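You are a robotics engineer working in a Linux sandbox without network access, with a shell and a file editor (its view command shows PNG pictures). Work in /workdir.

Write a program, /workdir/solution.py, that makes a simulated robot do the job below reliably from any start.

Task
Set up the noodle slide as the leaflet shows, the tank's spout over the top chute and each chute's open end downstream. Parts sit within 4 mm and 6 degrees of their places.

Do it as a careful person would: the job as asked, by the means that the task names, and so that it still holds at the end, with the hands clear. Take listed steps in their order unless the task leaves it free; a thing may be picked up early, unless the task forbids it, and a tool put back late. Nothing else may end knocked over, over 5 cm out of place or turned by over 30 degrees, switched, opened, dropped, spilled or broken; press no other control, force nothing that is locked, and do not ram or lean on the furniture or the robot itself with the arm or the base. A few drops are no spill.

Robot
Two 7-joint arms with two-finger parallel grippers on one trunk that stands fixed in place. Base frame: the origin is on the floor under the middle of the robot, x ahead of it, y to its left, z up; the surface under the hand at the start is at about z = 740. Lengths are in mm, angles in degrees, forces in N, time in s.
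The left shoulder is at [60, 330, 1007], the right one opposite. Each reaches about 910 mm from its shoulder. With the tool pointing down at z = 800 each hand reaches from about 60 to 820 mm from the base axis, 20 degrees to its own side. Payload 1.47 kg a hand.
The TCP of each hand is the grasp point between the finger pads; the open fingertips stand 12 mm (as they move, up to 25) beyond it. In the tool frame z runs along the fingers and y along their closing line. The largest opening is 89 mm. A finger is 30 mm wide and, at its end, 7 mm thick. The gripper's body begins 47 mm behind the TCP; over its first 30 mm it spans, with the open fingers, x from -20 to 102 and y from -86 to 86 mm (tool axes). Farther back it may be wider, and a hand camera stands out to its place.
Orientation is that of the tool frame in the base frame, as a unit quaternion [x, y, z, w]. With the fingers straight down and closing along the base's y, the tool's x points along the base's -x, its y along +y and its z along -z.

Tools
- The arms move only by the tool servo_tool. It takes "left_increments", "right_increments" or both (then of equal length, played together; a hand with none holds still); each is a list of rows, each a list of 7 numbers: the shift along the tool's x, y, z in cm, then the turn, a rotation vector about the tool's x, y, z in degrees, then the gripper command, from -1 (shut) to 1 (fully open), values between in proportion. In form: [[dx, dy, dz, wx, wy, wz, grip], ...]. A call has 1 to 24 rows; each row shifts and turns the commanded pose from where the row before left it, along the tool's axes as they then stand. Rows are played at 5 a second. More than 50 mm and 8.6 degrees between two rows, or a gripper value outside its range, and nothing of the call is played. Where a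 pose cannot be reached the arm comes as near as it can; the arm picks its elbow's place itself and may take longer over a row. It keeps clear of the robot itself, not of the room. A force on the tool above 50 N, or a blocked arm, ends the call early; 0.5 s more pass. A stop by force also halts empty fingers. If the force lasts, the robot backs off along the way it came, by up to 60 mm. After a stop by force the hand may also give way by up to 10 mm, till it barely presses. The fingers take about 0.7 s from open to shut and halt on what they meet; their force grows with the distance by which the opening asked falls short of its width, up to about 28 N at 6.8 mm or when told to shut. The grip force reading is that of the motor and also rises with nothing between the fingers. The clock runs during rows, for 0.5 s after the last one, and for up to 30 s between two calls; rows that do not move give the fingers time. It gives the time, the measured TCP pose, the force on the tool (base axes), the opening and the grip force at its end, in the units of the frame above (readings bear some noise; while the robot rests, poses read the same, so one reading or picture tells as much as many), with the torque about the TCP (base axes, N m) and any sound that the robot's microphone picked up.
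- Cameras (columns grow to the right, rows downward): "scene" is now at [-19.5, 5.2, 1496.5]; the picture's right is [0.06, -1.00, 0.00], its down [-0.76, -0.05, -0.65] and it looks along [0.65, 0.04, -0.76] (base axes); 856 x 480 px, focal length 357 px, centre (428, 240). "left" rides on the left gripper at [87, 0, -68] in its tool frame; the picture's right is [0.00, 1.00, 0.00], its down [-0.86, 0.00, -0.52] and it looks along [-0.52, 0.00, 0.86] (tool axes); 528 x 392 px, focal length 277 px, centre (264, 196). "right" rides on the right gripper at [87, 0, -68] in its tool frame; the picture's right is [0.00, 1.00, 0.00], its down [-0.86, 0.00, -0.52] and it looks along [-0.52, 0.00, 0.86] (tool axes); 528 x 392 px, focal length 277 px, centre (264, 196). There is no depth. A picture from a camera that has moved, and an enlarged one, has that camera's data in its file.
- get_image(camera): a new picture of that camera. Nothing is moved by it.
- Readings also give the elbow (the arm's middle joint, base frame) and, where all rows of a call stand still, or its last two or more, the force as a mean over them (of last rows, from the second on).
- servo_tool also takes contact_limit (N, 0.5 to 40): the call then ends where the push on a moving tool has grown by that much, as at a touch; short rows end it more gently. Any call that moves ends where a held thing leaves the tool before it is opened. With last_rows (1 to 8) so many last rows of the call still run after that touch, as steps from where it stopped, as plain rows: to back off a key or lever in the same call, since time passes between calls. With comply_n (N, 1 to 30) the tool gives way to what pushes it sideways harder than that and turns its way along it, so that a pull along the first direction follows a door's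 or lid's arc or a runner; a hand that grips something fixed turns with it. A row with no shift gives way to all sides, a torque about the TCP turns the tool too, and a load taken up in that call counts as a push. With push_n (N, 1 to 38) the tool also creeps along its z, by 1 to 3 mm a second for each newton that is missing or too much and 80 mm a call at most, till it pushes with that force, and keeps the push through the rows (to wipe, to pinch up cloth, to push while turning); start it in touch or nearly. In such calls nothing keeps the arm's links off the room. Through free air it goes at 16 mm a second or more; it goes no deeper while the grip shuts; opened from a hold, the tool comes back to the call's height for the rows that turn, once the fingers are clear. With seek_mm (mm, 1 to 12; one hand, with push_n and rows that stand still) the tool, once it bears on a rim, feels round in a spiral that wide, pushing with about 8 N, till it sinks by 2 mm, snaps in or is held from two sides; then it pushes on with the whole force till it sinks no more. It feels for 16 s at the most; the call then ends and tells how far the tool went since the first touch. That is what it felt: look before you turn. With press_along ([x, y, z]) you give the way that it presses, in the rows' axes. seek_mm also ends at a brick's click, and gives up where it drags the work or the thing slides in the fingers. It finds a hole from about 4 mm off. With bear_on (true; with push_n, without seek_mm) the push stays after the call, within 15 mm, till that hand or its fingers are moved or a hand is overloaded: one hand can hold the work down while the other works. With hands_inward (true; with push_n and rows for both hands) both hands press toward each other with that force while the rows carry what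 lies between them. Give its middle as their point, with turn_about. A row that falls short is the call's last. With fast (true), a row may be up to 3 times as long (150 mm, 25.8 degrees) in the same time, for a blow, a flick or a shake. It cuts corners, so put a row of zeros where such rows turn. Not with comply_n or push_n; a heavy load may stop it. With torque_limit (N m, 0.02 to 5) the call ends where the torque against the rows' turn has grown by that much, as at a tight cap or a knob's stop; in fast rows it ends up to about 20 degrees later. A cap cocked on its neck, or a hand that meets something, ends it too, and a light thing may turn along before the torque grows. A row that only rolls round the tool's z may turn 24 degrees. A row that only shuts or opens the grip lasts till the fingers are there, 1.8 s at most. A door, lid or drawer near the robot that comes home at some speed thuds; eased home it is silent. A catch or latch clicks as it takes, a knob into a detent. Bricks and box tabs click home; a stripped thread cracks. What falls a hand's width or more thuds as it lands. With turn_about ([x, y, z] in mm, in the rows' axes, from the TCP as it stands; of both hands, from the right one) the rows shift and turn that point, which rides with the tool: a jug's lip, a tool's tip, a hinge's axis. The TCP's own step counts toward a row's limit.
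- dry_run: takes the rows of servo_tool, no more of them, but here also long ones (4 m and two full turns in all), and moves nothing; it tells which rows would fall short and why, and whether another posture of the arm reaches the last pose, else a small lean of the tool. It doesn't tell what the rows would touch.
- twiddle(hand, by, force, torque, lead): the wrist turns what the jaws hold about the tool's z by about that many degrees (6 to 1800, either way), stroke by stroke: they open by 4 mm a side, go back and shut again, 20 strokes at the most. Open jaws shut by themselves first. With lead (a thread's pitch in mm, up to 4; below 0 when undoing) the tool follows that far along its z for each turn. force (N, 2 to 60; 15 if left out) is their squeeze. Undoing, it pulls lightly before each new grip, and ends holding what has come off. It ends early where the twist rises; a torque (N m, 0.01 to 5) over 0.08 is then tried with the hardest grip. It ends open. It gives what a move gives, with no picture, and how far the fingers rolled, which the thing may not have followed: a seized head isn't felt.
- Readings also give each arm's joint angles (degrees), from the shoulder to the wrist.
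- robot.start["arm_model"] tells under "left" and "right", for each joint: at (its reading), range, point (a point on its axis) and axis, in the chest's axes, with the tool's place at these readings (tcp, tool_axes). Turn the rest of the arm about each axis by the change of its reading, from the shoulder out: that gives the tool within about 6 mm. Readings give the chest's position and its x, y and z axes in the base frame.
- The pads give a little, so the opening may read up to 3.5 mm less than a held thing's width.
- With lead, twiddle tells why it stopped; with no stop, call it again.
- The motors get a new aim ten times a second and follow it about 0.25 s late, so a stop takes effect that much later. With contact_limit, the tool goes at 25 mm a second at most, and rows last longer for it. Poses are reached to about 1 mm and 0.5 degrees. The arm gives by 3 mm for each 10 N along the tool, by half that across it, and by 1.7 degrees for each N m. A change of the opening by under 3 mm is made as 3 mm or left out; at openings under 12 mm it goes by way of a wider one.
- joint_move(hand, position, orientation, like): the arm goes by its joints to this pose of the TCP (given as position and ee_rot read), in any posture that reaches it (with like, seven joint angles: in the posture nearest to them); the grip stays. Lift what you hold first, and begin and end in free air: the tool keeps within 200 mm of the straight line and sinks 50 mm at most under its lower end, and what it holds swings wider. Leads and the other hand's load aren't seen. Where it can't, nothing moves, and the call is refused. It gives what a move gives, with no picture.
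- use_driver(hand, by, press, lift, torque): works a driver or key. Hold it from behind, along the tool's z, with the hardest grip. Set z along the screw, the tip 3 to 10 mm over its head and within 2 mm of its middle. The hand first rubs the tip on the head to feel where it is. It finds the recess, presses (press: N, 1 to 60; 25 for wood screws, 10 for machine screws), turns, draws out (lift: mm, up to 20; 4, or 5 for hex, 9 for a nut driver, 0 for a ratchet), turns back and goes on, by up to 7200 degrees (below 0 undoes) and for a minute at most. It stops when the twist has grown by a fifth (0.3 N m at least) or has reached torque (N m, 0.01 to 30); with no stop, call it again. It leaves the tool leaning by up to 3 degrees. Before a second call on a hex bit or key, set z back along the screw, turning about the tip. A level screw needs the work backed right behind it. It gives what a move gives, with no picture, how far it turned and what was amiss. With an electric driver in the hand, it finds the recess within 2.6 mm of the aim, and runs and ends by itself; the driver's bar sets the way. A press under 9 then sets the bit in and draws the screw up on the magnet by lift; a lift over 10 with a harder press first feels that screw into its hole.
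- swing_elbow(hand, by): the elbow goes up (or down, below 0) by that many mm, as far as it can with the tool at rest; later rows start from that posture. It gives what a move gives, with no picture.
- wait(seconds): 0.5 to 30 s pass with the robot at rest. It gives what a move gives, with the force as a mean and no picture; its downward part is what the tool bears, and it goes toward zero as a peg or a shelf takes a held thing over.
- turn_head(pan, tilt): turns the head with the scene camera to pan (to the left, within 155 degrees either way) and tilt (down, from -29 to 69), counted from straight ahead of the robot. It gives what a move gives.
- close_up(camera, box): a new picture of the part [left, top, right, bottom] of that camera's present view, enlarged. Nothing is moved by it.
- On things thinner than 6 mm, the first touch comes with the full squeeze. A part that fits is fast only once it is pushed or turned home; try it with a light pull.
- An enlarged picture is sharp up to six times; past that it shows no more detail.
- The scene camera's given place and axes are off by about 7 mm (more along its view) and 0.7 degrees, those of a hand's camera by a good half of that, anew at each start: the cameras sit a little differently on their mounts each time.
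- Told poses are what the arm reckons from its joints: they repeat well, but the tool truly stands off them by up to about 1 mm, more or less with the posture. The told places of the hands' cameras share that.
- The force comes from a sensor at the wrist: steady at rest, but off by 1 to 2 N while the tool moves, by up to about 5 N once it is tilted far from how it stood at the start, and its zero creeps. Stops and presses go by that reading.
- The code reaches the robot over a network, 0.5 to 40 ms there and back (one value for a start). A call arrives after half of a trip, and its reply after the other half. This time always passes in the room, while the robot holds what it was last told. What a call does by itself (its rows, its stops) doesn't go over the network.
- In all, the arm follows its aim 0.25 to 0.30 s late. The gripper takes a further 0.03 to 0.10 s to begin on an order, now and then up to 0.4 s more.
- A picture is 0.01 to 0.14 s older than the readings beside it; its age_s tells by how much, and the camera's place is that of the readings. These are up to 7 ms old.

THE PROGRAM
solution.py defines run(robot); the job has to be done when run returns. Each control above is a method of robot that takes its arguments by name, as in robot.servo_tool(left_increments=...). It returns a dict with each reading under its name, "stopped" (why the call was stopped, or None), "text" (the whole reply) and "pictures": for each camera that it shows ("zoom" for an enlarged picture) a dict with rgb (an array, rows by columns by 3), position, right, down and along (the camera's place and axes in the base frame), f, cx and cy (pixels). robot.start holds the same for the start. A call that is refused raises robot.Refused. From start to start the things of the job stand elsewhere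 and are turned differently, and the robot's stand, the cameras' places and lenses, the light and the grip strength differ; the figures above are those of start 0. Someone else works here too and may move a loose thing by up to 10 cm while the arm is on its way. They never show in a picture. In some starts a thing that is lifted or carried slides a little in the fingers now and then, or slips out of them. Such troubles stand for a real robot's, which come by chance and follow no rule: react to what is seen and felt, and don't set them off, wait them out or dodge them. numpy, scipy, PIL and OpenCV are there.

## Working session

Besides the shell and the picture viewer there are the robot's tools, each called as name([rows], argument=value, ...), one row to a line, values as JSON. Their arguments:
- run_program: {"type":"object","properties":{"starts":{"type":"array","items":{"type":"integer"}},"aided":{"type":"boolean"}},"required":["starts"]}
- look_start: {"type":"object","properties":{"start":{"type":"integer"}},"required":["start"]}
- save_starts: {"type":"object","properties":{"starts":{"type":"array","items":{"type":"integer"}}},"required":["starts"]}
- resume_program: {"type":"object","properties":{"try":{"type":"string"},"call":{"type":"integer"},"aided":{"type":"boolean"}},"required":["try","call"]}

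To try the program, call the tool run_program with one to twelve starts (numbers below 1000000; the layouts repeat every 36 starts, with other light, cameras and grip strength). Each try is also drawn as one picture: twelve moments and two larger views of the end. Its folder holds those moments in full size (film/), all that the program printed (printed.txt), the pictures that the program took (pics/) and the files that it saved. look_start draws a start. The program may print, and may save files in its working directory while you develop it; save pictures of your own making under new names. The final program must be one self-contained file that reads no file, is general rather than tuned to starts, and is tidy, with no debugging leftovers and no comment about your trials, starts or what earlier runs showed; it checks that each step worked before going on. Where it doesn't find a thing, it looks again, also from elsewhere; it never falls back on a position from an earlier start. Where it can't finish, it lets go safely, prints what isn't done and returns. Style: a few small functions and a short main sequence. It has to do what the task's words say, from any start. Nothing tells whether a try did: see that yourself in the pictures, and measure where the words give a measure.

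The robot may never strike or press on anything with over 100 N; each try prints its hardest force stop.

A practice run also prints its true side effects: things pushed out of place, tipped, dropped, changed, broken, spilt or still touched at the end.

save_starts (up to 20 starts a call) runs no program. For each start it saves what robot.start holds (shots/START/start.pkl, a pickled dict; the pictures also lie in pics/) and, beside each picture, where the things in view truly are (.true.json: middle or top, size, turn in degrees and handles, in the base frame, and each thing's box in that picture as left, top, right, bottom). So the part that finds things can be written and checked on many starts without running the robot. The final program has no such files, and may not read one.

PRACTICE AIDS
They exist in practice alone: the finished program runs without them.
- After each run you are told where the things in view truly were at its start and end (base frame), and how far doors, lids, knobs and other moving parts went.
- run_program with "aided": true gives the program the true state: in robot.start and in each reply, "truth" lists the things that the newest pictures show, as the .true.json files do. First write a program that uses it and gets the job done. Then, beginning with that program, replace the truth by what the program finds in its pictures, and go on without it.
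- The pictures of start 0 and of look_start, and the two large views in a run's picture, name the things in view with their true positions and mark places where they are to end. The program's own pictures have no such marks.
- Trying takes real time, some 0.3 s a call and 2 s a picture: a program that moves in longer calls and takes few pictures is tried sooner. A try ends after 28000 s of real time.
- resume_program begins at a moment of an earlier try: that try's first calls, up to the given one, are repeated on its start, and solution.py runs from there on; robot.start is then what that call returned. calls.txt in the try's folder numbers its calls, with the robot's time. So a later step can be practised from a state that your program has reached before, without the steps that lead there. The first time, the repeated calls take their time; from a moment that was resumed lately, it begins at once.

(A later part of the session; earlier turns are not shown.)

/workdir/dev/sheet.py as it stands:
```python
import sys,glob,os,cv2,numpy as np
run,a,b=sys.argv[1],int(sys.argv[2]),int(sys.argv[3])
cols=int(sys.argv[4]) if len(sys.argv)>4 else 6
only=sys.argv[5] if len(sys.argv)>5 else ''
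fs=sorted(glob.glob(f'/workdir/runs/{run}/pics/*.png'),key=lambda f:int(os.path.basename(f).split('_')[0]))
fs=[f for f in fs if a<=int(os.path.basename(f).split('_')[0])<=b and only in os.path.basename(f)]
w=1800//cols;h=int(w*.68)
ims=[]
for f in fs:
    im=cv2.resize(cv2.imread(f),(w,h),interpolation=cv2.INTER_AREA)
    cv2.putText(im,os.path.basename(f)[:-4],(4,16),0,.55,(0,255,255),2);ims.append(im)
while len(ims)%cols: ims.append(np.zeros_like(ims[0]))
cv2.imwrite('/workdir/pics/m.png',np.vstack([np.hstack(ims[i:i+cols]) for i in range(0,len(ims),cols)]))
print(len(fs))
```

View /workdir/pics/ends035.png

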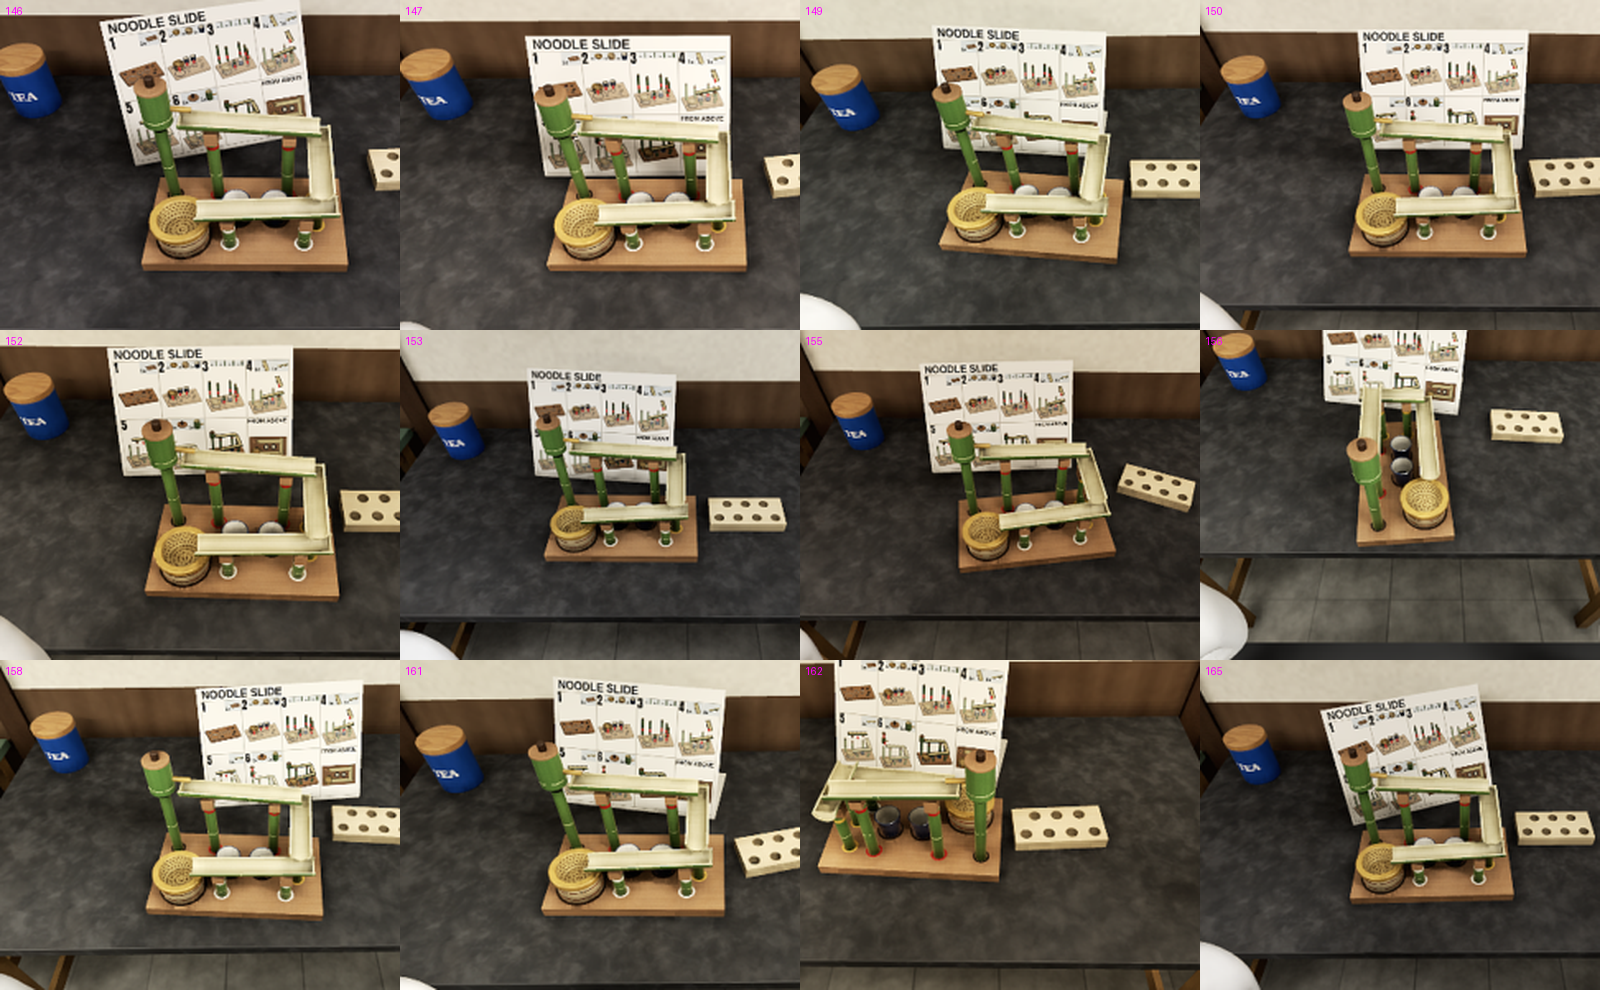

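View /workdir/pics/m.png

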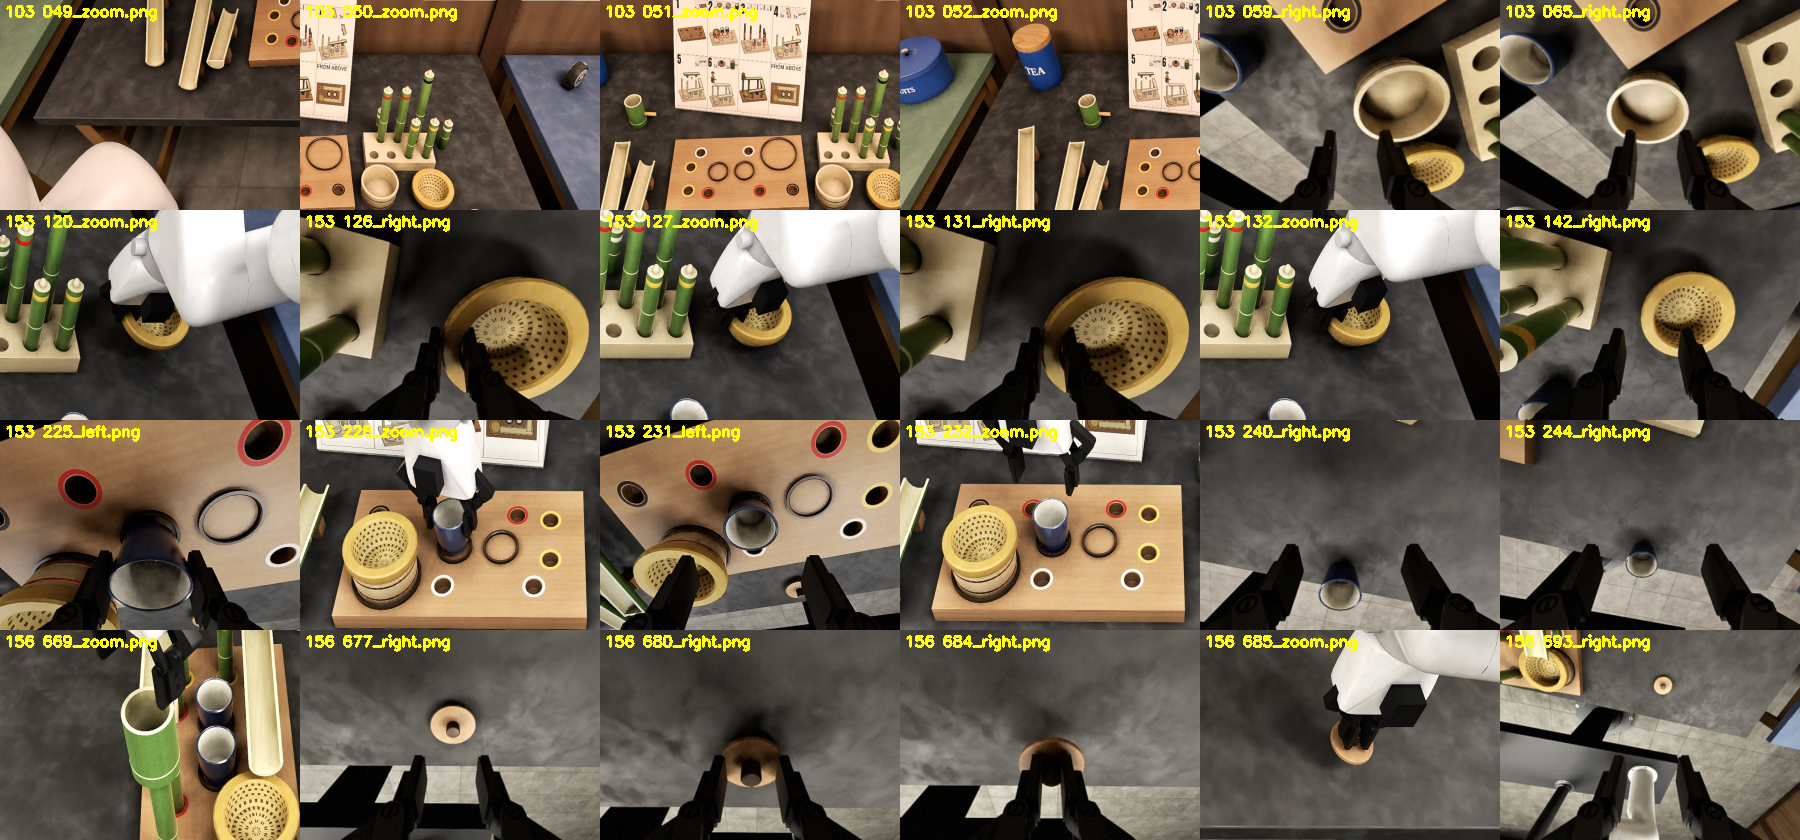

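run_program(starts=[180,195,202,204,205,207,208,209,210,213,214,215])

```text
start 180: the program ran to its end; ended at 885 s after 710 calls; force stops 0; side effects: none; picture: runs/036_start180/film.png
truly, at the start (base frame, mm): noodle slide board middle [580.0, 82.0, 754.0], turned -82.0 degrees; short bamboo post middle [706.0, -416.0, 784.0], turned 63.0 degrees; short bamboo post middle [751.0, -139.0, 784.0], turned 142.0 degrees; medium bamboo post middle [635.0, -306.0, 812.0], turned -95.0 degrees; medium bamboo post middle [631.0, -356.0, 812.0], turned -95.0 degrees; long bamboo post middle [693.0, -236.0, 834.0], turned -95.0 degrees; long bamboo post middle [689.0, -286.0, 834.0], turned -95.0 degrees; longest bamboo post middle [685.0, -336.0, 855.0], turned -95.0 degrees; long bamboo chute middle [778.0, 443.0, 766.0], turned -77.0 degrees; short bamboo chute middle [536.0, 504.0, 765.0], turned -94.0 degrees; long bamboo chute middle [447.0, 436.0, 766.0], turned 88.0 degrees; catch pail middle [539.0, -235.0, 762.0], turned -89.0 degrees; woven strainer middle [528.0, -423.0, 760.0], turned 7.0 degrees; dipping cup middle [437.0, -181.0, 765.0], turned 80.0 degrees; dipping cup middle [425.0, -284.0, 765.0], turned 149.0 degrees; bamboo water tank middle [643.0, 546.0, 775.0], turned 40.0 degrees
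truly, at the end (base frame, mm): noodle slide board middle [580.0, 82.0, 754.0], turned -82.0 degrees; short bamboo post middle [533.0, -35.0, 790.0], turned 115.0 degrees; short bamboo post middle [513.0, 103.0, 790.0], turned 179.0 degrees; medium bamboo post middle [582.0, -54.0, 812.0], turned -86.0 degrees; medium bamboo post middle [651.0, -44.0, 812.0], turned -146.0 degrees; long bamboo post middle [652.0, 12.0, 834.0], turned -132.0 degrees; long bamboo post middle [632.0, 150.0, 834.0], turned 18.0 degrees; longest bamboo post middle [619.0, 239.0, 855.0], turned -16.0 degrees; long bamboo chute middle [642.0, 80.0, 938.0], turned -81.0 degrees; short bamboo chute middle [618.0, -49.0, 894.0], turned -172.0 degrees; long bamboo chute middle [523.0, 34.0, 850.0], turned 98.0 degrees; catch pail middle [516.0, 192.0, 786.0], turned -22.0 degrees; woven strainer middle [516.0, 192.0, 803.0], turned 117.0 degrees; dipping cup middle [581.0, 100.0, 789.0], turned 58.0 degrees; dipping cup middle [590.0, 27.0, 789.0], turned -143.0 degrees; bamboo water tank middle [622.0, 221.0, 989.0], turned -81.0 degrees
the short chute slipped out
The noodle slide is set up.

start 195: the program ran to its end; ended at 1018 s after 779 calls; force stops 0; side effects: none; picture: runs/036_start195/film.png
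truly, at the start (base frame, mm): noodle slide board middle [566.0, 65.0, 754.0], turned -88.0 degrees; short bamboo post middle [809.0, -413.0, 784.0], turned 42.0 degrees; short bamboo post middle [674.0, -428.0, 784.0], turned 51.0 degrees; medium bamboo post middle [637.0, -308.0, 812.0], turned -85.0 degrees; medium bamboo post middle [642.0, -358.0, 812.0], turned -85.0 degrees; long bamboo post middle [682.0, -228.0, 834.0], turned -85.0 degrees; long bamboo post middle [687.0, -278.0, 834.0], turned -85.0 degrees; longest bamboo post middle [692.0, -328.0, 855.0], turned -85.0 degrees; long bamboo chute middle [563.0, 307.0, 766.0], turned -177.0 degrees; short bamboo chute middle [501.0, 499.0, 765.0], turned 180.0 degrees; long bamboo chute middle [551.0, 386.0, 766.0], turned -178.0 degrees; catch pail middle [522.0, -245.0, 762.0], turned 105.0 degrees; woven strainer middle [524.0, -487.0, 760.0], turned -1.0 degrees; dipping cup middle [386.0, -241.0, 765.0], turned 177.0 degrees; dipping cup middle [400.0, -120.0, 765.0], turned -2.0 degrees; bamboo water tank middle [762.0, 550.0, 775.0], turned 39.0 degrees
truly, at the end (base frame, mm): noodle slide board middle [566.0, 65.0, 754.0], turned -88.0 degrees; short bamboo post middle [504.0, 92.0, 790.0], turned 108.0 degrees; short bamboo post middle [507.0, -47.0, 790.0], turned 98.0 degrees; medium bamboo post middle [554.0, -71.0, 812.0], turned 21.0 degrees; medium bamboo post middle [624.0, -69.0, 812.0], turned -128.0 degrees; long bamboo post middle [630.0, -13.0, 834.0], turned -113.0 degrees; long bamboo post middle [626.0, 126.0, 834.0], turned 7.0 degrees; longest bamboo post middle [624.0, 217.0, 855.0], turned -5.0 degrees; long bamboo chute middle [628.0, 56.0, 938.0], turned -88.0 degrees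; short bamboo chute middle [589.0, -69.0, 894.0], turned -178.0 degrees; long bamboo chute middle [505.0, 23.0, 850.0], turned 92.0 degrees; catch pail middle [514.0, 182.0, 786.0], turned 148.0 degrees; woven strainer middle [513.0, 183.0, 803.0], turned 89.0 degrees; dipping cup middle [569.0, 84.0, 789.0], turned -120.0 degrees; dipping cup middle [571.0, 9.0, 789.0], turned 30.0 degrees; bamboo water tank middle [625.0, 199.0, 989.0], turned -87.0 degrees
the pail is not where it was
the medium post is not where it was
The noodle slide is set up.

start 202: the program ran to its end; ended at 817 s after 644 calls; force stops 0; side effects: none; picture: runs/036_start202/film.png
truly, at the start (base frame, mm): noodle slide board middle [560.0, 131.0, 754.0], turned -88.0 degrees; short bamboo post middle [740.0, -9.0, 784.0], turned -87.0 degrees; short bamboo post middle [749.0, 95.0, 784.0], turned 154.0 degrees; medium bamboo post middle [665.0, -246.0, 812.0], turned -103.0 degrees; medium bamboo post middle [654.0, -295.0, 812.0], turned -103.0 degrees; long bamboo post middle [733.0, -184.0, 834.0], turned -103.0 degrees; long bamboo post middle [721.0, -233.0, 834.0], turned -103.0 degrees; longest bamboo post middle [710.0, -282.0, 855.0], turned -103.0 degrees; long bamboo chute middle [729.0, 272.0, 766.0], turned 95.0 degrees; short bamboo chute middle [538.0, 596.0, 765.0], turned -72.0 degrees; long bamboo chute middle [531.0, 405.0, 766.0], turned -167.0 degrees; catch pail middle [544.0, -153.0, 762.0], turned -94.0 degrees; woven strainer middle [533.0, -280.0, 760.0], turned -177.0 degrees; dipping cup middle [419.0, -122.0, 765.0], turned 67.0 degrees; dipping cup middle [408.0, -394.0, 765.0], turned 98.0 degrees; bamboo water tank middle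 [754.0, 516.0, 775.0], turned -132.0 degrees
truly, at the end (base frame, mm): noodle slide board middle [560.0, 131.0, 754.0], turned -88.0 degrees; short bamboo post middle [497.0, 158.0, 790.0], turned -39.0 degrees; short bamboo post middle [502.0, 19.0, 790.0], turned 142.0 degrees; medium bamboo post middle [548.0, -5.0, 812.0], turned -86.0 degrees; medium bamboo post middle [618.0, -2.0, 812.0], turned -131.0 degrees; long bamboo post middle [625.0, 54.0, 834.0], turned -115.0 degrees; long bamboo post middle [619.0, 193.0, 834.0], turned 20.0 degrees; longest bamboo post middle [616.0, 284.0, 855.0], turned -26.0 degrees; long bamboo chute middle [622.0, 123.0, 938.0], turned -87.0 degrees; short bamboo chute middle [584.0, -4.0, 894.0], turned -178.0 degrees; long bamboo chute middle [500.0, 89.0, 850.0], turned 92.0 degrees; catch pail middle [507.0, 246.0, 786.0], turned -77.0 degrees; woven strainer middle [509.0, 246.0, 803.0], turned -129.0 degrees; dipping cup middle [565.0, 75.0, 789.0], turned 69.0 degrees; dipping cup middle [561.0, 150.0, 789.0], turned -170.0 degrees; bamboo water tank middle [616.0, 266.0, 989.0], turned -88.0 degrees
the long chute slipped out
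The noodle slide is set up.

start 204: the program ran to its end; ended at 829 s after 678 calls; force stops 0; side effects: none; picture: runs/036_start204/film.png
truly, at the start (base frame, mm): noodle slide board middle [520.0, 90.0, 754.0], turned -90.0 degrees; short bamboo post middle [703.0, -277.0, 784.0], turned 113.0 degrees; short bamboo post middle [681.0, -90.0, 784.0], turned 178.0 degrees; medium bamboo post middle [585.0, -262.0, 812.0], turned -91.0 degrees; medium bamboo post middle [585.0, -312.0, 812.0], turned -91.0 degrees; long bamboo post middle [638.0, -187.0, 834.0], turned -91.0 degrees; long bamboo post middle [638.0, -237.0, 834.0], turned -91.0 degrees; longest bamboo post middle [637.0, -287.0, 855.0], turned -91.0 degrees; long bamboo chute middle [511.0, 346.0, 766.0], turned 180.0 degrees; short bamboo chute middle [441.0, 574.0, 765.0], turned -169.0 degrees; long bamboo chute middle [515.0, 415.0, 766.0], turned -3.0 degrees; catch pail middle [462.0, -208.0, 762.0], turned 94.0 degrees; woven strainer middle [707.0, -424.0, 760.0], turned -172.0 degrees; dipping cup middle [328.0, -215.0, 765.0], turned -18.0 degrees; dipping cup middle [354.0, -27.0, 765.0], turned 34.0 degrees; bamboo water tank middle [639.0, 530.0, 775.0], turned -2.0 degrees
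truly, at the end (base frame, mm): noodle slide board middle [520.0, 90.0, 754.0], turned -90.0 degrees; short bamboo post middle [458.0, 120.0, 790.0], turned 68.0 degrees; short bamboo post middle [457.0, -20.0, 790.0], turned -147.0 degrees; medium bamboo post middle [502.0, -45.0, 812.0], turned -76.0 degrees; medium bamboo post middle [573.0, -46.0, 812.0], turned -135.0 degrees; long bamboo post middle [582.0, 10.0, 834.0], turned -120.0 degrees; long bamboo post middle [582.0, 150.0, 834.0], turned -60.0 degrees; longest bamboo post middle [582.0, 239.0, 855.0], turned -46.0 degrees; long bamboo chute middle [458.0, 50.0, 850.0], turned 89.0 degrees; short bamboo chute middle [538.0, -45.0, 894.0], turned -179.0 degrees; long bamboo chute middle [582.0, 79.0, 938.0], turned -90.0 degrees; catch pail middle [473.0, 208.0, 786.0], turned 109.0 degrees; woven strainer middle [473.0, 208.0, 803.0], turned -96.0 degrees; dipping cup middle [522.0, 109.0, 789.0], turned 27.0 degrees; dipping cup middle [523.0, 35.0, 789.0], turned 49.0 degrees; bamboo water tank middle [581.0, 221.0, 989.0], turned -90.0 degrees
stopped in row 4 (right hand): the held thing left the tool; the commanded pose is now the measured one
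The noodle slide is set up.

start 205: the program ran to its end; ended at 849 s after 655 calls; force stops 0; side effects: none; picture: runs/036_start205/film.png
truly, at the start (base frame, mm): noodle slide board middle [533.0, 127.0, 754.0], turned -91.0 degrees; short bamboo post middle [692.0, 119.0, 784.0], turned 106.0 degrees; short bamboo post middle [828.0, -144.0, 784.0], turned 86.0 degrees; medium bamboo post middle [604.0, -242.0, 812.0], turned -94.0 degrees; medium bamboo post middle [600.0, -292.0, 812.0], turned -94.0 degrees; long bamboo post middle [661.0, -171.0, 834.0], turned -94.0 degrees; long bamboo post middle [658.0, -221.0, 834.0], turned -94.0 degrees; longest bamboo post middle [654.0, -271.0, 855.0], turned -94.0 degrees; long bamboo chute middle [530.0, 383.0, 766.0], turned 0.0 degrees; short bamboo chute middle [420.0, 639.0, 765.0], turned 26.0 degrees; long bamboo chute middle [478.0, 464.0, 766.0], turned 172.0 degrees; catch pail middle [484.0, -138.0, 762.0], turned -99.0 degrees; woven strainer middle [483.0, -305.0, 760.0], turned -86.0 degrees; dipping cup middle [374.0, 55.0, 765.0], turned -86.0 degrees; dipping cup middle [374.0, -166.0, 765.0], turned 109.0 degrees; bamboo water tank middle [691.0, 540.0, 775.0], turned -171.0 degrees
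truly, at the end (base frame, mm): noodle slide board middle [533.0, 127.0, 754.0], turned -91.0 degrees; short bamboo post middle [470.0, 18.0, 790.0], turned 120.0 degrees; short bamboo post middle [472.0, 158.0, 790.0], turned 159.0 degrees; medium bamboo post middle [514.0, -7.0, 812.0], turned -80.0 degrees; medium bamboo post middle [584.0, -8.0, 812.0], turned -140.0 degrees; long bamboo post middle [594.0, 47.0, 834.0], turned -125.0 degrees; long bamboo post middle [595.0, 187.0, 834.0], turned 25.0 degrees; longest bamboo post middle [596.0, 277.0, 855.0], turned -6.0 degrees; long bamboo chute middle [594.0, 117.0, 938.0], turned -91.0 degrees; short bamboo chute middle [549.0, -8.0, 894.0], turned 179.0 degrees; long bamboo chute middle [470.0, 89.0, 850.0], turned 89.0 degrees; catch pail middle [487.0, 245.0, 786.0], turned -55.0 degrees; woven strainer middle [487.0, 245.0, 803.0], turned -42.0 degrees; dipping cup middle [536.0, 145.0, 789.0], turned -41.0 degrees; dipping cup middle [534.0, 72.0, 789.0], turned 137.0 degrees; bamboo water tank middle [597.0, 260.0, 989.0], turned -91.0 degrees
the cup is not where it was
The noodle slide is set up.

start 207: the program ran to its end; ended at 834 s after 640 calls; force stops 0; side effects: none; picture: runs/036_start207/film.png
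truly, at the start (base frame, mm): noodle slide board middle [525.0, 197.0, 754.0], turned 101.0 degrees; short bamboo post middle [740.0, 247.0, 784.0], turned 127.0 degrees; short bamboo post middle [713.0, 180.0, 784.0], turned -154.0 degrees; medium bamboo post middle [667.0, -163.0, 812.0], turned -116.0 degrees; medium bamboo post middle [645.0, -208.0, 812.0], turned -116.0 degrees; long bamboo post middle [747.0, -118.0, 834.0], turned -116.0 degrees; long bamboo post middle [725.0, -163.0, 834.0], turned -116.0 degrees; longest bamboo post middle [703.0, -208.0, 855.0], turned -116.0 degrees; long bamboo chute middle [613.0, 450.0, 766.0], turned 178.0 degrees; short bamboo chute middle [472.0, 711.0, 765.0], turned -124.0 degrees; long bamboo chute middle [551.0, 525.0, 766.0], turned 177.0 degrees; catch pail middle [533.0, -92.0, 762.0], turned -91.0 degrees; woven strainer middle [535.0, -224.0, 760.0], turned -90.0 degrees; dipping cup middle [438.0, -71.0, 765.0], turned -90.0 degrees; dipping cup middle [403.0, -178.0, 765.0], turned 21.0 degrees; bamboo water tank middle [716.0, 629.0, 775.0], turned -115.0 degrees
truly, at the end (base frame, mm): noodle slide board middle [525.0, 197.0, 754.0], turned 101.0 degrees; short bamboo post middle [592.0, 179.0, 790.0], turned 77.0 degrees; short bamboo post middle [565.0, 317.0, 790.0], turned -143.0 degrees; medium bamboo post middle [515.0, 332.0, 812.0], turned -60.0 degrees; medium bamboo post middle [447.0, 319.0, 812.0], turned -105.0 degrees; long bamboo post middle [449.0, 263.0, 834.0], turned -75.0 degrees; long bamboo post middle [476.0, 125.0, 834.0], turned -105.0 degrees; longest bamboo post middle [492.0, 37.0, 855.0], turned -89.0 degrees; long bamboo chute middle [463.0, 194.0, 938.0],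 turned 101.0 degrees; short bamboo chute middle [482.0, 325.0, 894.0], turned 11.0 degrees; long bamboo chute middle [578.0, 247.0, 850.0], turned -79.0 degrees; catch pail middle [596.0, 90.0, 786.0], turned -80.0 degrees; woven strainer middle [597.0, 90.0, 803.0], turned -48.0 degrees; dipping cup middle [527.0, 179.0, 789.0], turned -64.0 degrees; dipping cup middle [513.0, 251.0, 789.0], turned 31.0 degrees; bamboo water tank middle [489.0, 54.0, 989.0], turned 102.0 degrees
The noodle slide is set up.

start 208: the program ran to its end; ended at 768 s after 613 calls; force stops 0; side effects: none; picture: runs/036_start208/film.png
truly, at the start (base frame, mm): noodle slide board middle [531.0, 111.0, 754.0], turned 90.0 degrees; short bamboo post middle [712.0, -337.0, 784.0], turned 70.0 degrees; short bamboo post middle [467.0, -415.0, 784.0], turned -17.0 degrees; medium bamboo post middle [541.0, -311.0, 812.0], turned -88.0 degrees; medium bamboo post middle [542.0, -361.0, 812.0], turned -88.0 degrees; long bamboo post middle [590.0, -234.0, 834.0], turned -88.0 degrees; long bamboo post middle [592.0, -284.0, 834.0], turned -88.0 degrees; longest bamboo post middle [593.0, -334.0, 855.0], turned -88.0 degrees; long bamboo chute middle [561.0, 350.0, 766.0], turned -179.0 degrees; short bamboo chute middle [365.0, 581.0, 765.0], turned 30.0 degrees; long bamboo chute middle [642.0, 427.0, 766.0], turned 179.0 degrees; catch pail middle [415.0, -163.0, 762.0], turned -99.0 degrees; woven strainer middle [439.0, -324.0, 760.0], turned -89.0 degrees; dipping cup middle [308.0, -164.0, 765.0], turned 10.0 degrees; dipping cup middle [298.0, -252.0, 765.0], turned -92.0 degrees; bamboo water tank middle [382.0, 448.0, 775.0], turned 168.0 degrees
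truly, at the end (base frame, mm): noodle slide board middle [531.0, 111.0, 754.0], turned 90.0 degrees; short bamboo post middle [592.0, 222.0, 790.0], turned 116.0 degrees; short bamboo post middle [592.0, 82.0, 790.0], turned 118.0 degrees; medium bamboo post middle [547.0, 247.0, 812.0], turned -58.0 degrees; medium bamboo post middle [477.0, 245.0, 812.0], turned 33.0 degrees; long bamboo post middle [469.0, 51.0, 834.0], turned -102.0 degrees; long bamboo post middle [468.0, 190.0, 834.0], turned -27.0 degrees; longest bamboo post middle [470.0, -39.0, 855.0], turned -57.0 degrees; long bamboo chute middle [591.0, 151.0, 850.0], turned -90.0 degrees; short bamboo chute middle [512.0, 246.0, 894.0], turned 0.0 degrees; long bamboo chute middle [468.0, 121.0, 938.0], turned 90.0 degrees; catch pail middle [580.0, -6.0, 786.0], turned -99.0 degrees; woven strainer middle [580.0, -6.0, 803.0], turned -58.0 degrees; dipping cup middle [529.0, 95.0, 789.0], turned 55.0 degrees; dipping cup middle [528.0, 168.0, 789.0], turned -166.0 degrees; bamboo water tank middle [469.0, -22.0, 989.0], turned 91.0 degrees
The noodle slide is set up.

start 209: the program ran to its end; ended at 505 s after 343 calls; force stops 0; side effects: none; picture: runs/036_start209/film.png
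truly, at the start (base frame, mm): noodle slide board middle [577.0, 54.0, 754.0], turned 94.0 degrees; short bamboo post middle [520.0, -492.0, 784.0], turned 73.0 degrees; short bamboo post middle [434.0, -499.0, 784.0], turned 26.0 degrees; medium bamboo post middle [638.0, -327.0, 812.0], turned -90.0 degrees; medium bamboo post middle [637.0, -377.0, 812.0], turned -90.0 degrees; long bamboo post middle [690.0, -252.0, 834.0], turned -90.0 degrees; long bamboo post middle [690.0, -302.0, 834.0], turned -90.0 degrees; longest bamboo post middle [689.0, -352.0, 855.0], turned -90.0 degrees; long bamboo chute middle [383.0, 139.0, 766.0], turned -102.0 degrees; short bamboo chute middle [412.0, 500.0, 765.0], turned 99.0 degrees; long bamboo chute middle [535.0, 349.0, 766.0], turned -174.0 degrees; catch pail middle [529.0, -248.0, 762.0], turned -87.0 degrees; woven strainer middle [494.0, -385.0, 760.0], turned -92.0 degrees; dipping cup middle [384.0, -106.0, 765.0], turned 179.0 degrees; dipping cup middle [365.0, -257.0, 765.0], turned -103.0 degrees; bamboo water tank middle [634.0, 487.0, 775.0], turned 19.0 degrees
truly, at the end (base frame, mm): noodle slide board middle [577.0, 54.0, 754.0], turned 94.0 degrees; short bamboo post middle [520.0, -492.0, 784.0], turned 73.0 degrees; short bamboo post middle [434.0, -499.0, 784.0], turned 26.0 degrees; medium bamboo post middle [638.0, -327.0, 812.0], turned -90.0 degrees; medium bamboo post middle [637.0, -377.0, 812.0], turned -90.0 degrees; long bamboo post middle [690.0, -252.0, 834.0], turned -90.0 degrees; long bamboo post middle [690.0, -302.0, 834.0], turned -90.0 degrees; longest bamboo post middle [689.0, -352.0, 855.0], turned -90.0 degrees; long bamboo chute middle [383.0, 139.0, 766.0], turned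 -102.0 degrees; short bamboo chute middle [412.0, 500.0, 765.0], turned 99.0 degrees; long bamboo chute middle [535.0, 349.0, 766.0], turned -174.0 degrees; catch pail middle [633.0, -60.0, 786.0], turned -67.0 degrees; woven strainer middle [634.0, -61.0, 803.0], turned -57.0 degrees; dipping cup middle [422.0, -176.0, 765.0], turned -159.0 degrees; dipping cup middle [576.0, 37.0, 789.0], turned -35.0 degrees; bamboo water tank middle [634.0, 487.0, 775.0], turned 19.0 degrees
stopped in row 2 (right hand): the held thing left the tool; the commanded pose is now the measured one
stopped in row 8 (right hand): the force on the tool changed by as much as was asked; the commanded pose now lies on the row's line, as far along as the tool got
stopped in row 5 (right hand): the force on the tool changed by as much as was asked; the commanded pose now lies on the row's line, as far along as the tool got
stopped in row 5 (right hand): the force on the tool changed by as much as was asked; the commanded pose now lies on the row's line, as far along as the tool got
stopped in row 5 (right hand): the force on the tool changed by as much as was asked; the commanded pose now lies on the row's line, as far along as the tool got
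stopped in row 5 (right hand): the force on the tool changed by as much as was asked; the commanded pose now lies on the row's line, as far along as the tool got
stopped in row 5 (right hand): the force on the tool changed by as much as was asked; the commanded pose now lies on the row's line, as far along as the tool got
Not in place: cup, short post, short post, longest post, medium post, medium post, long post, long post, long chute, short chute, long chute, tank, lid

start 210: the program ran to its end; ended at 871 s after 688 calls; force stops 0; side effects: none; picture: runs/036_start210/film.png
truly, at the start (base frame, mm): noodle slide board middle [507.0, 136.0, 754.0], turned -88.0 degrees; short bamboo post middle [325.0, -118.0, 784.0], turned 145.0 degrees; medium bamboo post middle [600.0, -237.0, 812.0], turned -84.0 degrees; medium bamboo post middle [606.0, -286.0, 812.0], turned -84.0 degrees; long bamboo post middle [644.0, -156.0, 834.0], turned -84.0 degrees; long bamboo post middle [649.0, -206.0, 834.0], turned -84.0 degrees; longest bamboo post middle [655.0, -256.0, 855.0], turned -84.0 degrees; long bamboo chute middle [672.0, 197.0, 766.0], turned 92.0 degrees; short bamboo chute middle [396.0, 550.0, 765.0], turned -19.0 degrees; long bamboo chute middle [345.0, 321.0, 766.0], turned -89.0 degrees; catch pail middle [481.0, -188.0, 762.0], turned -77.0 degrees; woven strainer middle [511.0, -415.0, 760.0], turned 143.0 degrees; dipping cup middle [364.0, -203.0, 765.0], turned -67.0 degrees; dipping cup middle [379.0, -308.0, 765.0], turned -78.0 degrees; bamboo water tank middle [464.0, 387.0, 775.0], turned 23.0 degrees; tank lid middle [371.0, -425.0, 754.0], turned 154.0 degrees
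truly, at the end (base frame, mm): noodle slide board middle [507.0, 136.0, 754.0], turned -88.0 degrees; short bamboo post middle [449.0, 24.0, 790.0], turned 148.0 degrees; short bamboo post middle [443.0, 163.0, 790.0], turned -141.0 degrees; medium bamboo post middle [495.0, 1.0, 812.0], turned -81.0 degrees; medium bamboo post middle [565.0, 4.0, 812.0], turned -141.0 degrees; long bamboo post middle [572.0, 59.0, 834.0], turned -111.0 degrees; long bamboo post middle [566.0, 198.0, 834.0], turned 24.0 degrees; longest bamboo post middle [563.0, 288.0, 855.0], turned -6.0 degrees; long bamboo chute middle [446.0, 93.0, 850.0], turned 92.0 degrees; short bamboo chute middle [529.0, 3.0, 894.0], turned -178.0 degrees; long bamboo chute middle [569.0, 128.0, 938.0], turned -88.0 degrees; catch pail middle [454.0, 252.0, 786.0], turned -62.0 degrees; woven strainer middle [454.0, 252.0, 803.0], turned -109.0 degrees; dipping cup middle [512.0, 81.0, 789.0], turned -34.0 degrees; dipping cup middle [507.0, 155.0, 789.0], turned 2.0 degrees; bamboo water tank middle [564.0, 271.0, 989.0], turned -87.0 degrees
stopped in row 8 (right hand): the held thing left the tool; the commanded pose is now the measured one
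The noodle slide is set up.

start 213: the program ran to its end; ended at 838 s after 668 calls; force stops 0; side effects: none; picture: runs/036_start213/film.png
truly, at the start (base frame, mm): noodle slide board middle [583.0, 39.0, 754.0], turned -93.0 degrees; short bamboo post middle [740.0, -179.0, 784.0], turned 8.0 degrees; short bamboo post middle [871.0, -261.0, 784.0], turned -94.0 degrees; medium bamboo post middle [631.0, -341.0, 812.0], turned -100.0 degrees; medium bamboo post middle [622.0, -390.0, 812.0], turned -100.0 degrees; long bamboo post middle [695.0, -276.0, 834.0], turned -100.0 degrees; long bamboo post middle [686.0, -325.0, 834.0], turned -100.0 degrees; longest bamboo post middle [677.0, -374.0, 855.0], turned -100.0 degrees; long bamboo chute middle [573.0, 294.0, 766.0], turned 177.0 degrees; short bamboo chute middle [567.0, 423.0, 765.0], turned -156.0 degrees; long bamboo chute middle [621.0, 565.0, 766.0], turned -17.0 degrees; catch pail middle [516.0, -319.0, 762.0], turned -73.0 degrees; woven strainer middle [481.0, -529.0, 760.0], turned 164.0 degrees; dipping cup middle [470.0, -207.0, 765.0], turned 10.0 degrees; dipping cup middle [392.0, -300.0, 765.0], turned 82.0 degrees; bamboo water tank middle [411.0, 389.0, 775.0], turned 107.0 degrees
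truly, at the end (base frame, mm): noodle slide board middle [583.0, 39.0, 754.0], turned -93.0 degrees; short bamboo post middle [514.0, -66.0, 790.0], turned 19.0 degrees; short bamboo post middle [522.0, 72.0, 790.0], turned -53.0 degrees; medium bamboo post middle [558.0, -95.0, 812.0], turned -88.0 degrees; long bamboo post middle [640.0, -43.0, 834.0], turned -119.0 degrees; long bamboo post middle [648.0, 95.0, 834.0], turned 17.0 degrees; longest bamboo post middle [653.0, 185.0, 855.0], turned -44.0 degrees; long bamboo chute middle [518.0, 3.0, 850.0], turned 87.0 degrees; short bamboo chute middle [593.0, -96.0, 894.0], turned 177.0 degrees; long bamboo chute middle [644.0, 26.0, 938.0], turned -93.0 degrees; catch pail middle [541.0, 160.0, 786.0], turned -2.0 degrees; woven strainer middle [540.0, 161.0, 803.0], turned -49.0 degrees; dipping cup middle [586.0, 58.0, 789.0], turned 66.0 degrees; dipping cup middle [582.0, -16.0, 789.0], turned 138.0 degrees; bamboo water tank middle [652.0, 167.0, 989.0], turned -94.0 degrees; tank lid middle [654.0, 185.0, 1031.0], turned 146.0 degrees
The noodle slide is set up.

start 214: the program ran to its end; ended at 747 s after 601 calls; force stops 0; side effects: none; picture: runs/036_start214/film.png
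truly, at the start (base frame, mm): noodle slide board middle [526.0, 64.0, 754.0], turned 88.0 degrees; short bamboo post middle [731.0, -8.0, 784.0], turned 164.0 degrees; short bamboo post middle [808.0, -136.0, 784.0], turned 173.0 degrees; medium bamboo post middle [643.0, -303.0, 812.0], turned -93.0 degrees; medium bamboo post middle [640.0, -353.0, 812.0], turned -93.0 degrees; long bamboo post middle [699.0, -231.0, 834.0], turned -93.0 degrees; long bamboo post middle [696.0, -280.0, 834.0], turned -93.0 degrees; longest bamboo post middle [693.0, -330.0, 855.0], turned -93.0 degrees; long bamboo chute middle [724.0, 187.0, 766.0], turned 85.0 degrees; short bamboo chute middle [438.0, 555.0, 765.0], turned 89.0 degrees; long bamboo chute middle [517.0, 343.0, 766.0], turned -165.0 degrees; catch pail middle [536.0, -226.0, 762.0], turned -93.0 degrees; woven strainer middle [575.0, -473.0, 760.0], turned -60.0 degrees; dipping cup middle [503.0, -342.0, 765.0], turned 89.0 degrees; dipping cup middle [426.0, -248.0, 765.0], turned -22.0 degrees; bamboo water tank middle [541.0, 482.0, 775.0], turned 145.0 degrees
truly, at the end (base frame, mm): noodle slide board middle [526.0, 64.0, 754.0], turned 88.0 degrees; short bamboo post middle [592.0, 171.0, 790.0], turned 176.0 degrees; medium bamboo post middle [548.0, 197.0, 812.0], turned -51.0 degrees; medium bamboo post middle [478.0, 201.0, 812.0], turned 9.0 degrees; long bamboo post middle [467.0, 146.0, 834.0], turned -65.0 degrees; long bamboo post middle [461.0, 6.0, 834.0], turned -110.0 degrees; longest bamboo post middle [457.0, -83.0, 855.0], turned -65.0 degrees; long bamboo chute middle [464.0, 77.0, 938.0], turned 87.0 degrees; short bamboo chute middle [513.0, 199.0, 894.0], turned -2.0 degrees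; long bamboo chute middle [589.0, 100.0, 850.0], turned -92.0 degrees; catch pail middle [569.0, -56.0, 786.0], turned -81.0 degrees; woven strainer middle [569.0, -56.0, 803.0], turned -1.0 degrees; dipping cup middle [527.0, 121.0, 789.0], turned 162.0 degrees; dipping cup middle [524.0, 47.0, 789.0], turned 36.0 degrees; bamboo water tank middle [458.0, -66.0, 989.0], turned 88.0 degrees; tank lid middle [458.0, -84.0, 1031.0], turned 135.0 degrees
The noodle slide is set up.

start 215: the program ran to its end; ended at 856 s after 679 calls; force stops 0; side effects: none; picture: runs/036_start215/film.png
truly, at the start (base frame, mm): noodle slide board middle [567.0, 88.0, 754.0], turned -88.0 degrees; short bamboo post middle [737.0, 159.0, 784.0], turned 116.0 degrees; short bamboo post middle [733.0, -58.0, 784.0], turned 29.0 degrees; medium bamboo post middle [669.0, -312.0, 812.0], turned -72.0 degrees; medium bamboo post middle [684.0, -359.0, 812.0], turned -72.0 degrees; long bamboo post middle [696.0, -224.0, 834.0], turned -72.0 degrees; long bamboo post middle [711.0, -272.0, 834.0], turned -72.0 degrees; longest bamboo post middle [726.0, -320.0, 855.0], turned -72.0 degrees; long bamboo chute middle [672.0, 336.0, 766.0], turned -5.0 degrees; short bamboo chute middle [532.0, 636.0, 765.0], turned -7.0 degrees; long bamboo chute middle [669.0, 458.0, 766.0], turned 175.0 degrees; catch pail middle [532.0, -200.0, 762.0], turned -87.0 degrees; woven strainer middle [499.0, -336.0, 760.0], turned -97.0 degrees; dipping cup middle [428.0, -168.0, 765.0], turned 19.0 degrees; dipping cup middle [394.0, -38.0, 765.0], turned -1.0 degrees; bamboo water tank middle [785.0, 578.0, 775.0], turned -157.0 degrees
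truly, at the end (base frame, mm): noodle slide board middle [567.0, 88.0, 754.0], turned -88.0 degrees; short bamboo post middle [508.0, -24.0, 790.0], turned 87.0 degrees; short bamboo post middle [503.0, 115.0, 790.0], turned 60.0 degrees; medium bamboo post middle [554.0, -48.0, 812.0], turned -86.0 degrees; medium bamboo post middle [624.0, -46.0, 812.0], turned -130.0 degrees; long bamboo post middle [627.0, 149.0, 834.0], turned -41.0 degrees; long bamboo post middle [631.0, 9.0, 834.0], turned 4.0 degrees; longest bamboo post middle [625.0, 240.0, 855.0], turned 4.0 degrees; long bamboo chute middle [629.0, 78.0, 938.0], turned -88.0 degrees; short bamboo chute middle [589.0, -47.0, 894.0], turned -178.0 degrees; long bamboo chute middle [505.0, 46.0, 850.0], turned 92.0 degrees; catch pail middle [515.0, 205.0, 786.0], turned -41.0 degrees; woven strainer middle [515.0, 205.0, 803.0], turned -4.0 degrees; dipping cup middle [569.0, 106.0, 789.0], turned 65.0 degrees; dipping cup middle [571.0, 32.0, 789.0], turned 16.0 degrees; bamboo water tank middle [626.0, 222.0, 989.0], turned -88.0 degrees
The noodle slide is set up.
```

```bash
cd /workdir && ls runs/036_start209/pics | grep png | tr '\n' ' '; python3 dev/sheet.py 036_start209 165 300 6; sed -n 150,230p runs/036_start209/calls.txt | tr '\n' ';'
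```

```text
000_left.png 000_right.png 000_scene.png 008_scene.png 009_zoom.png 014_left.png 018_left.png 022_left.png 033_right.png 037_right.png 041_right.png 049_zoom.png 050_zoom.png 051_zoom.png 052_zoom.png 053_zoom.png 054_zoom.png 059_right.png 062_right.png 071_left.png 080_right.png 083_right.png 088_right.png 089_zoom.png 094_right.png 095_zoom.png 102_right.png 103_zoom.png 110_right.png 111_zoom.png 116_right.png 120_right.png 124_right.png 125_zoom.png 131_right.png 132_zoom.png 137_right.png 138_zoom.png 148_right.png 149_zoom.png 154_right.png 158_right.png 162_right.png 163_zoom.png 168_right.png 169_zoom.png 176_right.png 177_zoom.png 187_right.png 188_zoom.png 193_right.png 196_right.png 201_right.png 202_zoom.png 208_right.png 211_zoom.png 212_zoom.png 213_zoom.png 214_zoom.png 215_zoom.png 216_zoom.png 221_right.png 224_right.png 231_left.png 238_right.png 246_left.png 250_left.png 259_right.png 265_right.png 270_right.png 275_zoom.png 276_zoom.png 277_zoom.png 278_zoom.png 279_zoom.png 280_zoom.png 285_right.png 290_right.png 295_zoom.png 296_zoom.png 297_zoom.png 298_zoom.png 299_zoom.png 300_zoom.png 305_right.png 310_right.png 315_zoom.png 316_zoom.png 317_zoom.png 318_zoom.png 319_zoom.png 320_zoom.png 325_right.png 330_right.png 335_zoom.png 336_zoom.png 337_zoom.png 338_zoom.png 339_zoom.png 340_zoom.png 345_right.png 350_right.png 355_zoom.png 356_zoom.png 357_zoom.png 358_zoom.png 359_zoom.png 360_zoom.png 365_right.png 370_right.png 375_zoom.png 376_zoom.png 377_zoom.png 378_zoom.png 379_zoom.png 380_zoom.png 40
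150 238.9 s servo_tool;151 240.0 s wait;152 240.0 s get_image;153 240.0 s close_up;154 241.3 s servo_tool;155 242.3 s servo_tool;156 243.3 s servo_tool;157 244.3 s servo_tool;158 246.3 s servo_tool;159 247.7 s servo_tool;160 249.5 s servo_tool;161 250.5 s wait;162 250.5 s get_image;163 250.6 s close_up;164 251.8 s servo_tool;165 253.8 s servo_tool;166 254.6 s servo_tool;167 255.6 s wait;168 255.7 s get_image;169 259.1 s servo_tool;170 260.1 s wait;171 260.2 s get_image;172 262.0 s servo_tool;173 263.4 s servo_tool;174 264.4 s wait;175 264.4 s get_image;176 264.5 s close_up;177 266.1 s servo_tool;178 266.9 s servo_tool;179 268.3 s servo_tool;180 269.9 s servo_tool;181 270.9 s wait;182 271.0 s get_image;183 272.6 s servo_tool;184 276.8 s servo_tool;185 276.8 s close_up;186 276.9 s close_up;187 276.9 s close_up;188 277.0 s close_up;189 277.1 s close_up;190 277.1 s close_up;191 283.1 s servo_tool;192 284.4 s servo_tool;193 285.5 s wait;194 285.5 s get_image;195 287.8 s servo_tool;196 288.8 s wait;197 288.8 s get_image;198 290.4 s servo_tool;199 294.0 s servo_tool;200 298.0 s servo_tool;201 299.3 s servo_tool;202 300.4 s wait;203 300.4 s get_image;204 301.9 s servo_tool;205 305.9 s servo_tool;206 306.7 s servo_tool;207 309.5 s servo_tool;208 310.7 s servo_tool;209 311.8 s wait;210 311.8 s get_image;211 313.2 s servo_tool;212 316.0 s servo_tool;213 316.8 s servo_tool;214 319.1 s servo_tool;215 320.3 s servo_tool;216 321.4 s wait;217 321.4 s get_image;218 326.2 s servo_tool;219 327.8 s servo_tool;220 328.8 s wait;221 328.9 s get_image;222 330.6 s servo_tool;223 336.0 s servo_tool;224 337.4 s servo_tool;225 338.2 s servo_tool;226 343.5 s servo_tool;227 344.7 s servo_tool;228 345.8 s wait;229 345.8 s get_image;230 351.9 s servo_tool;
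```

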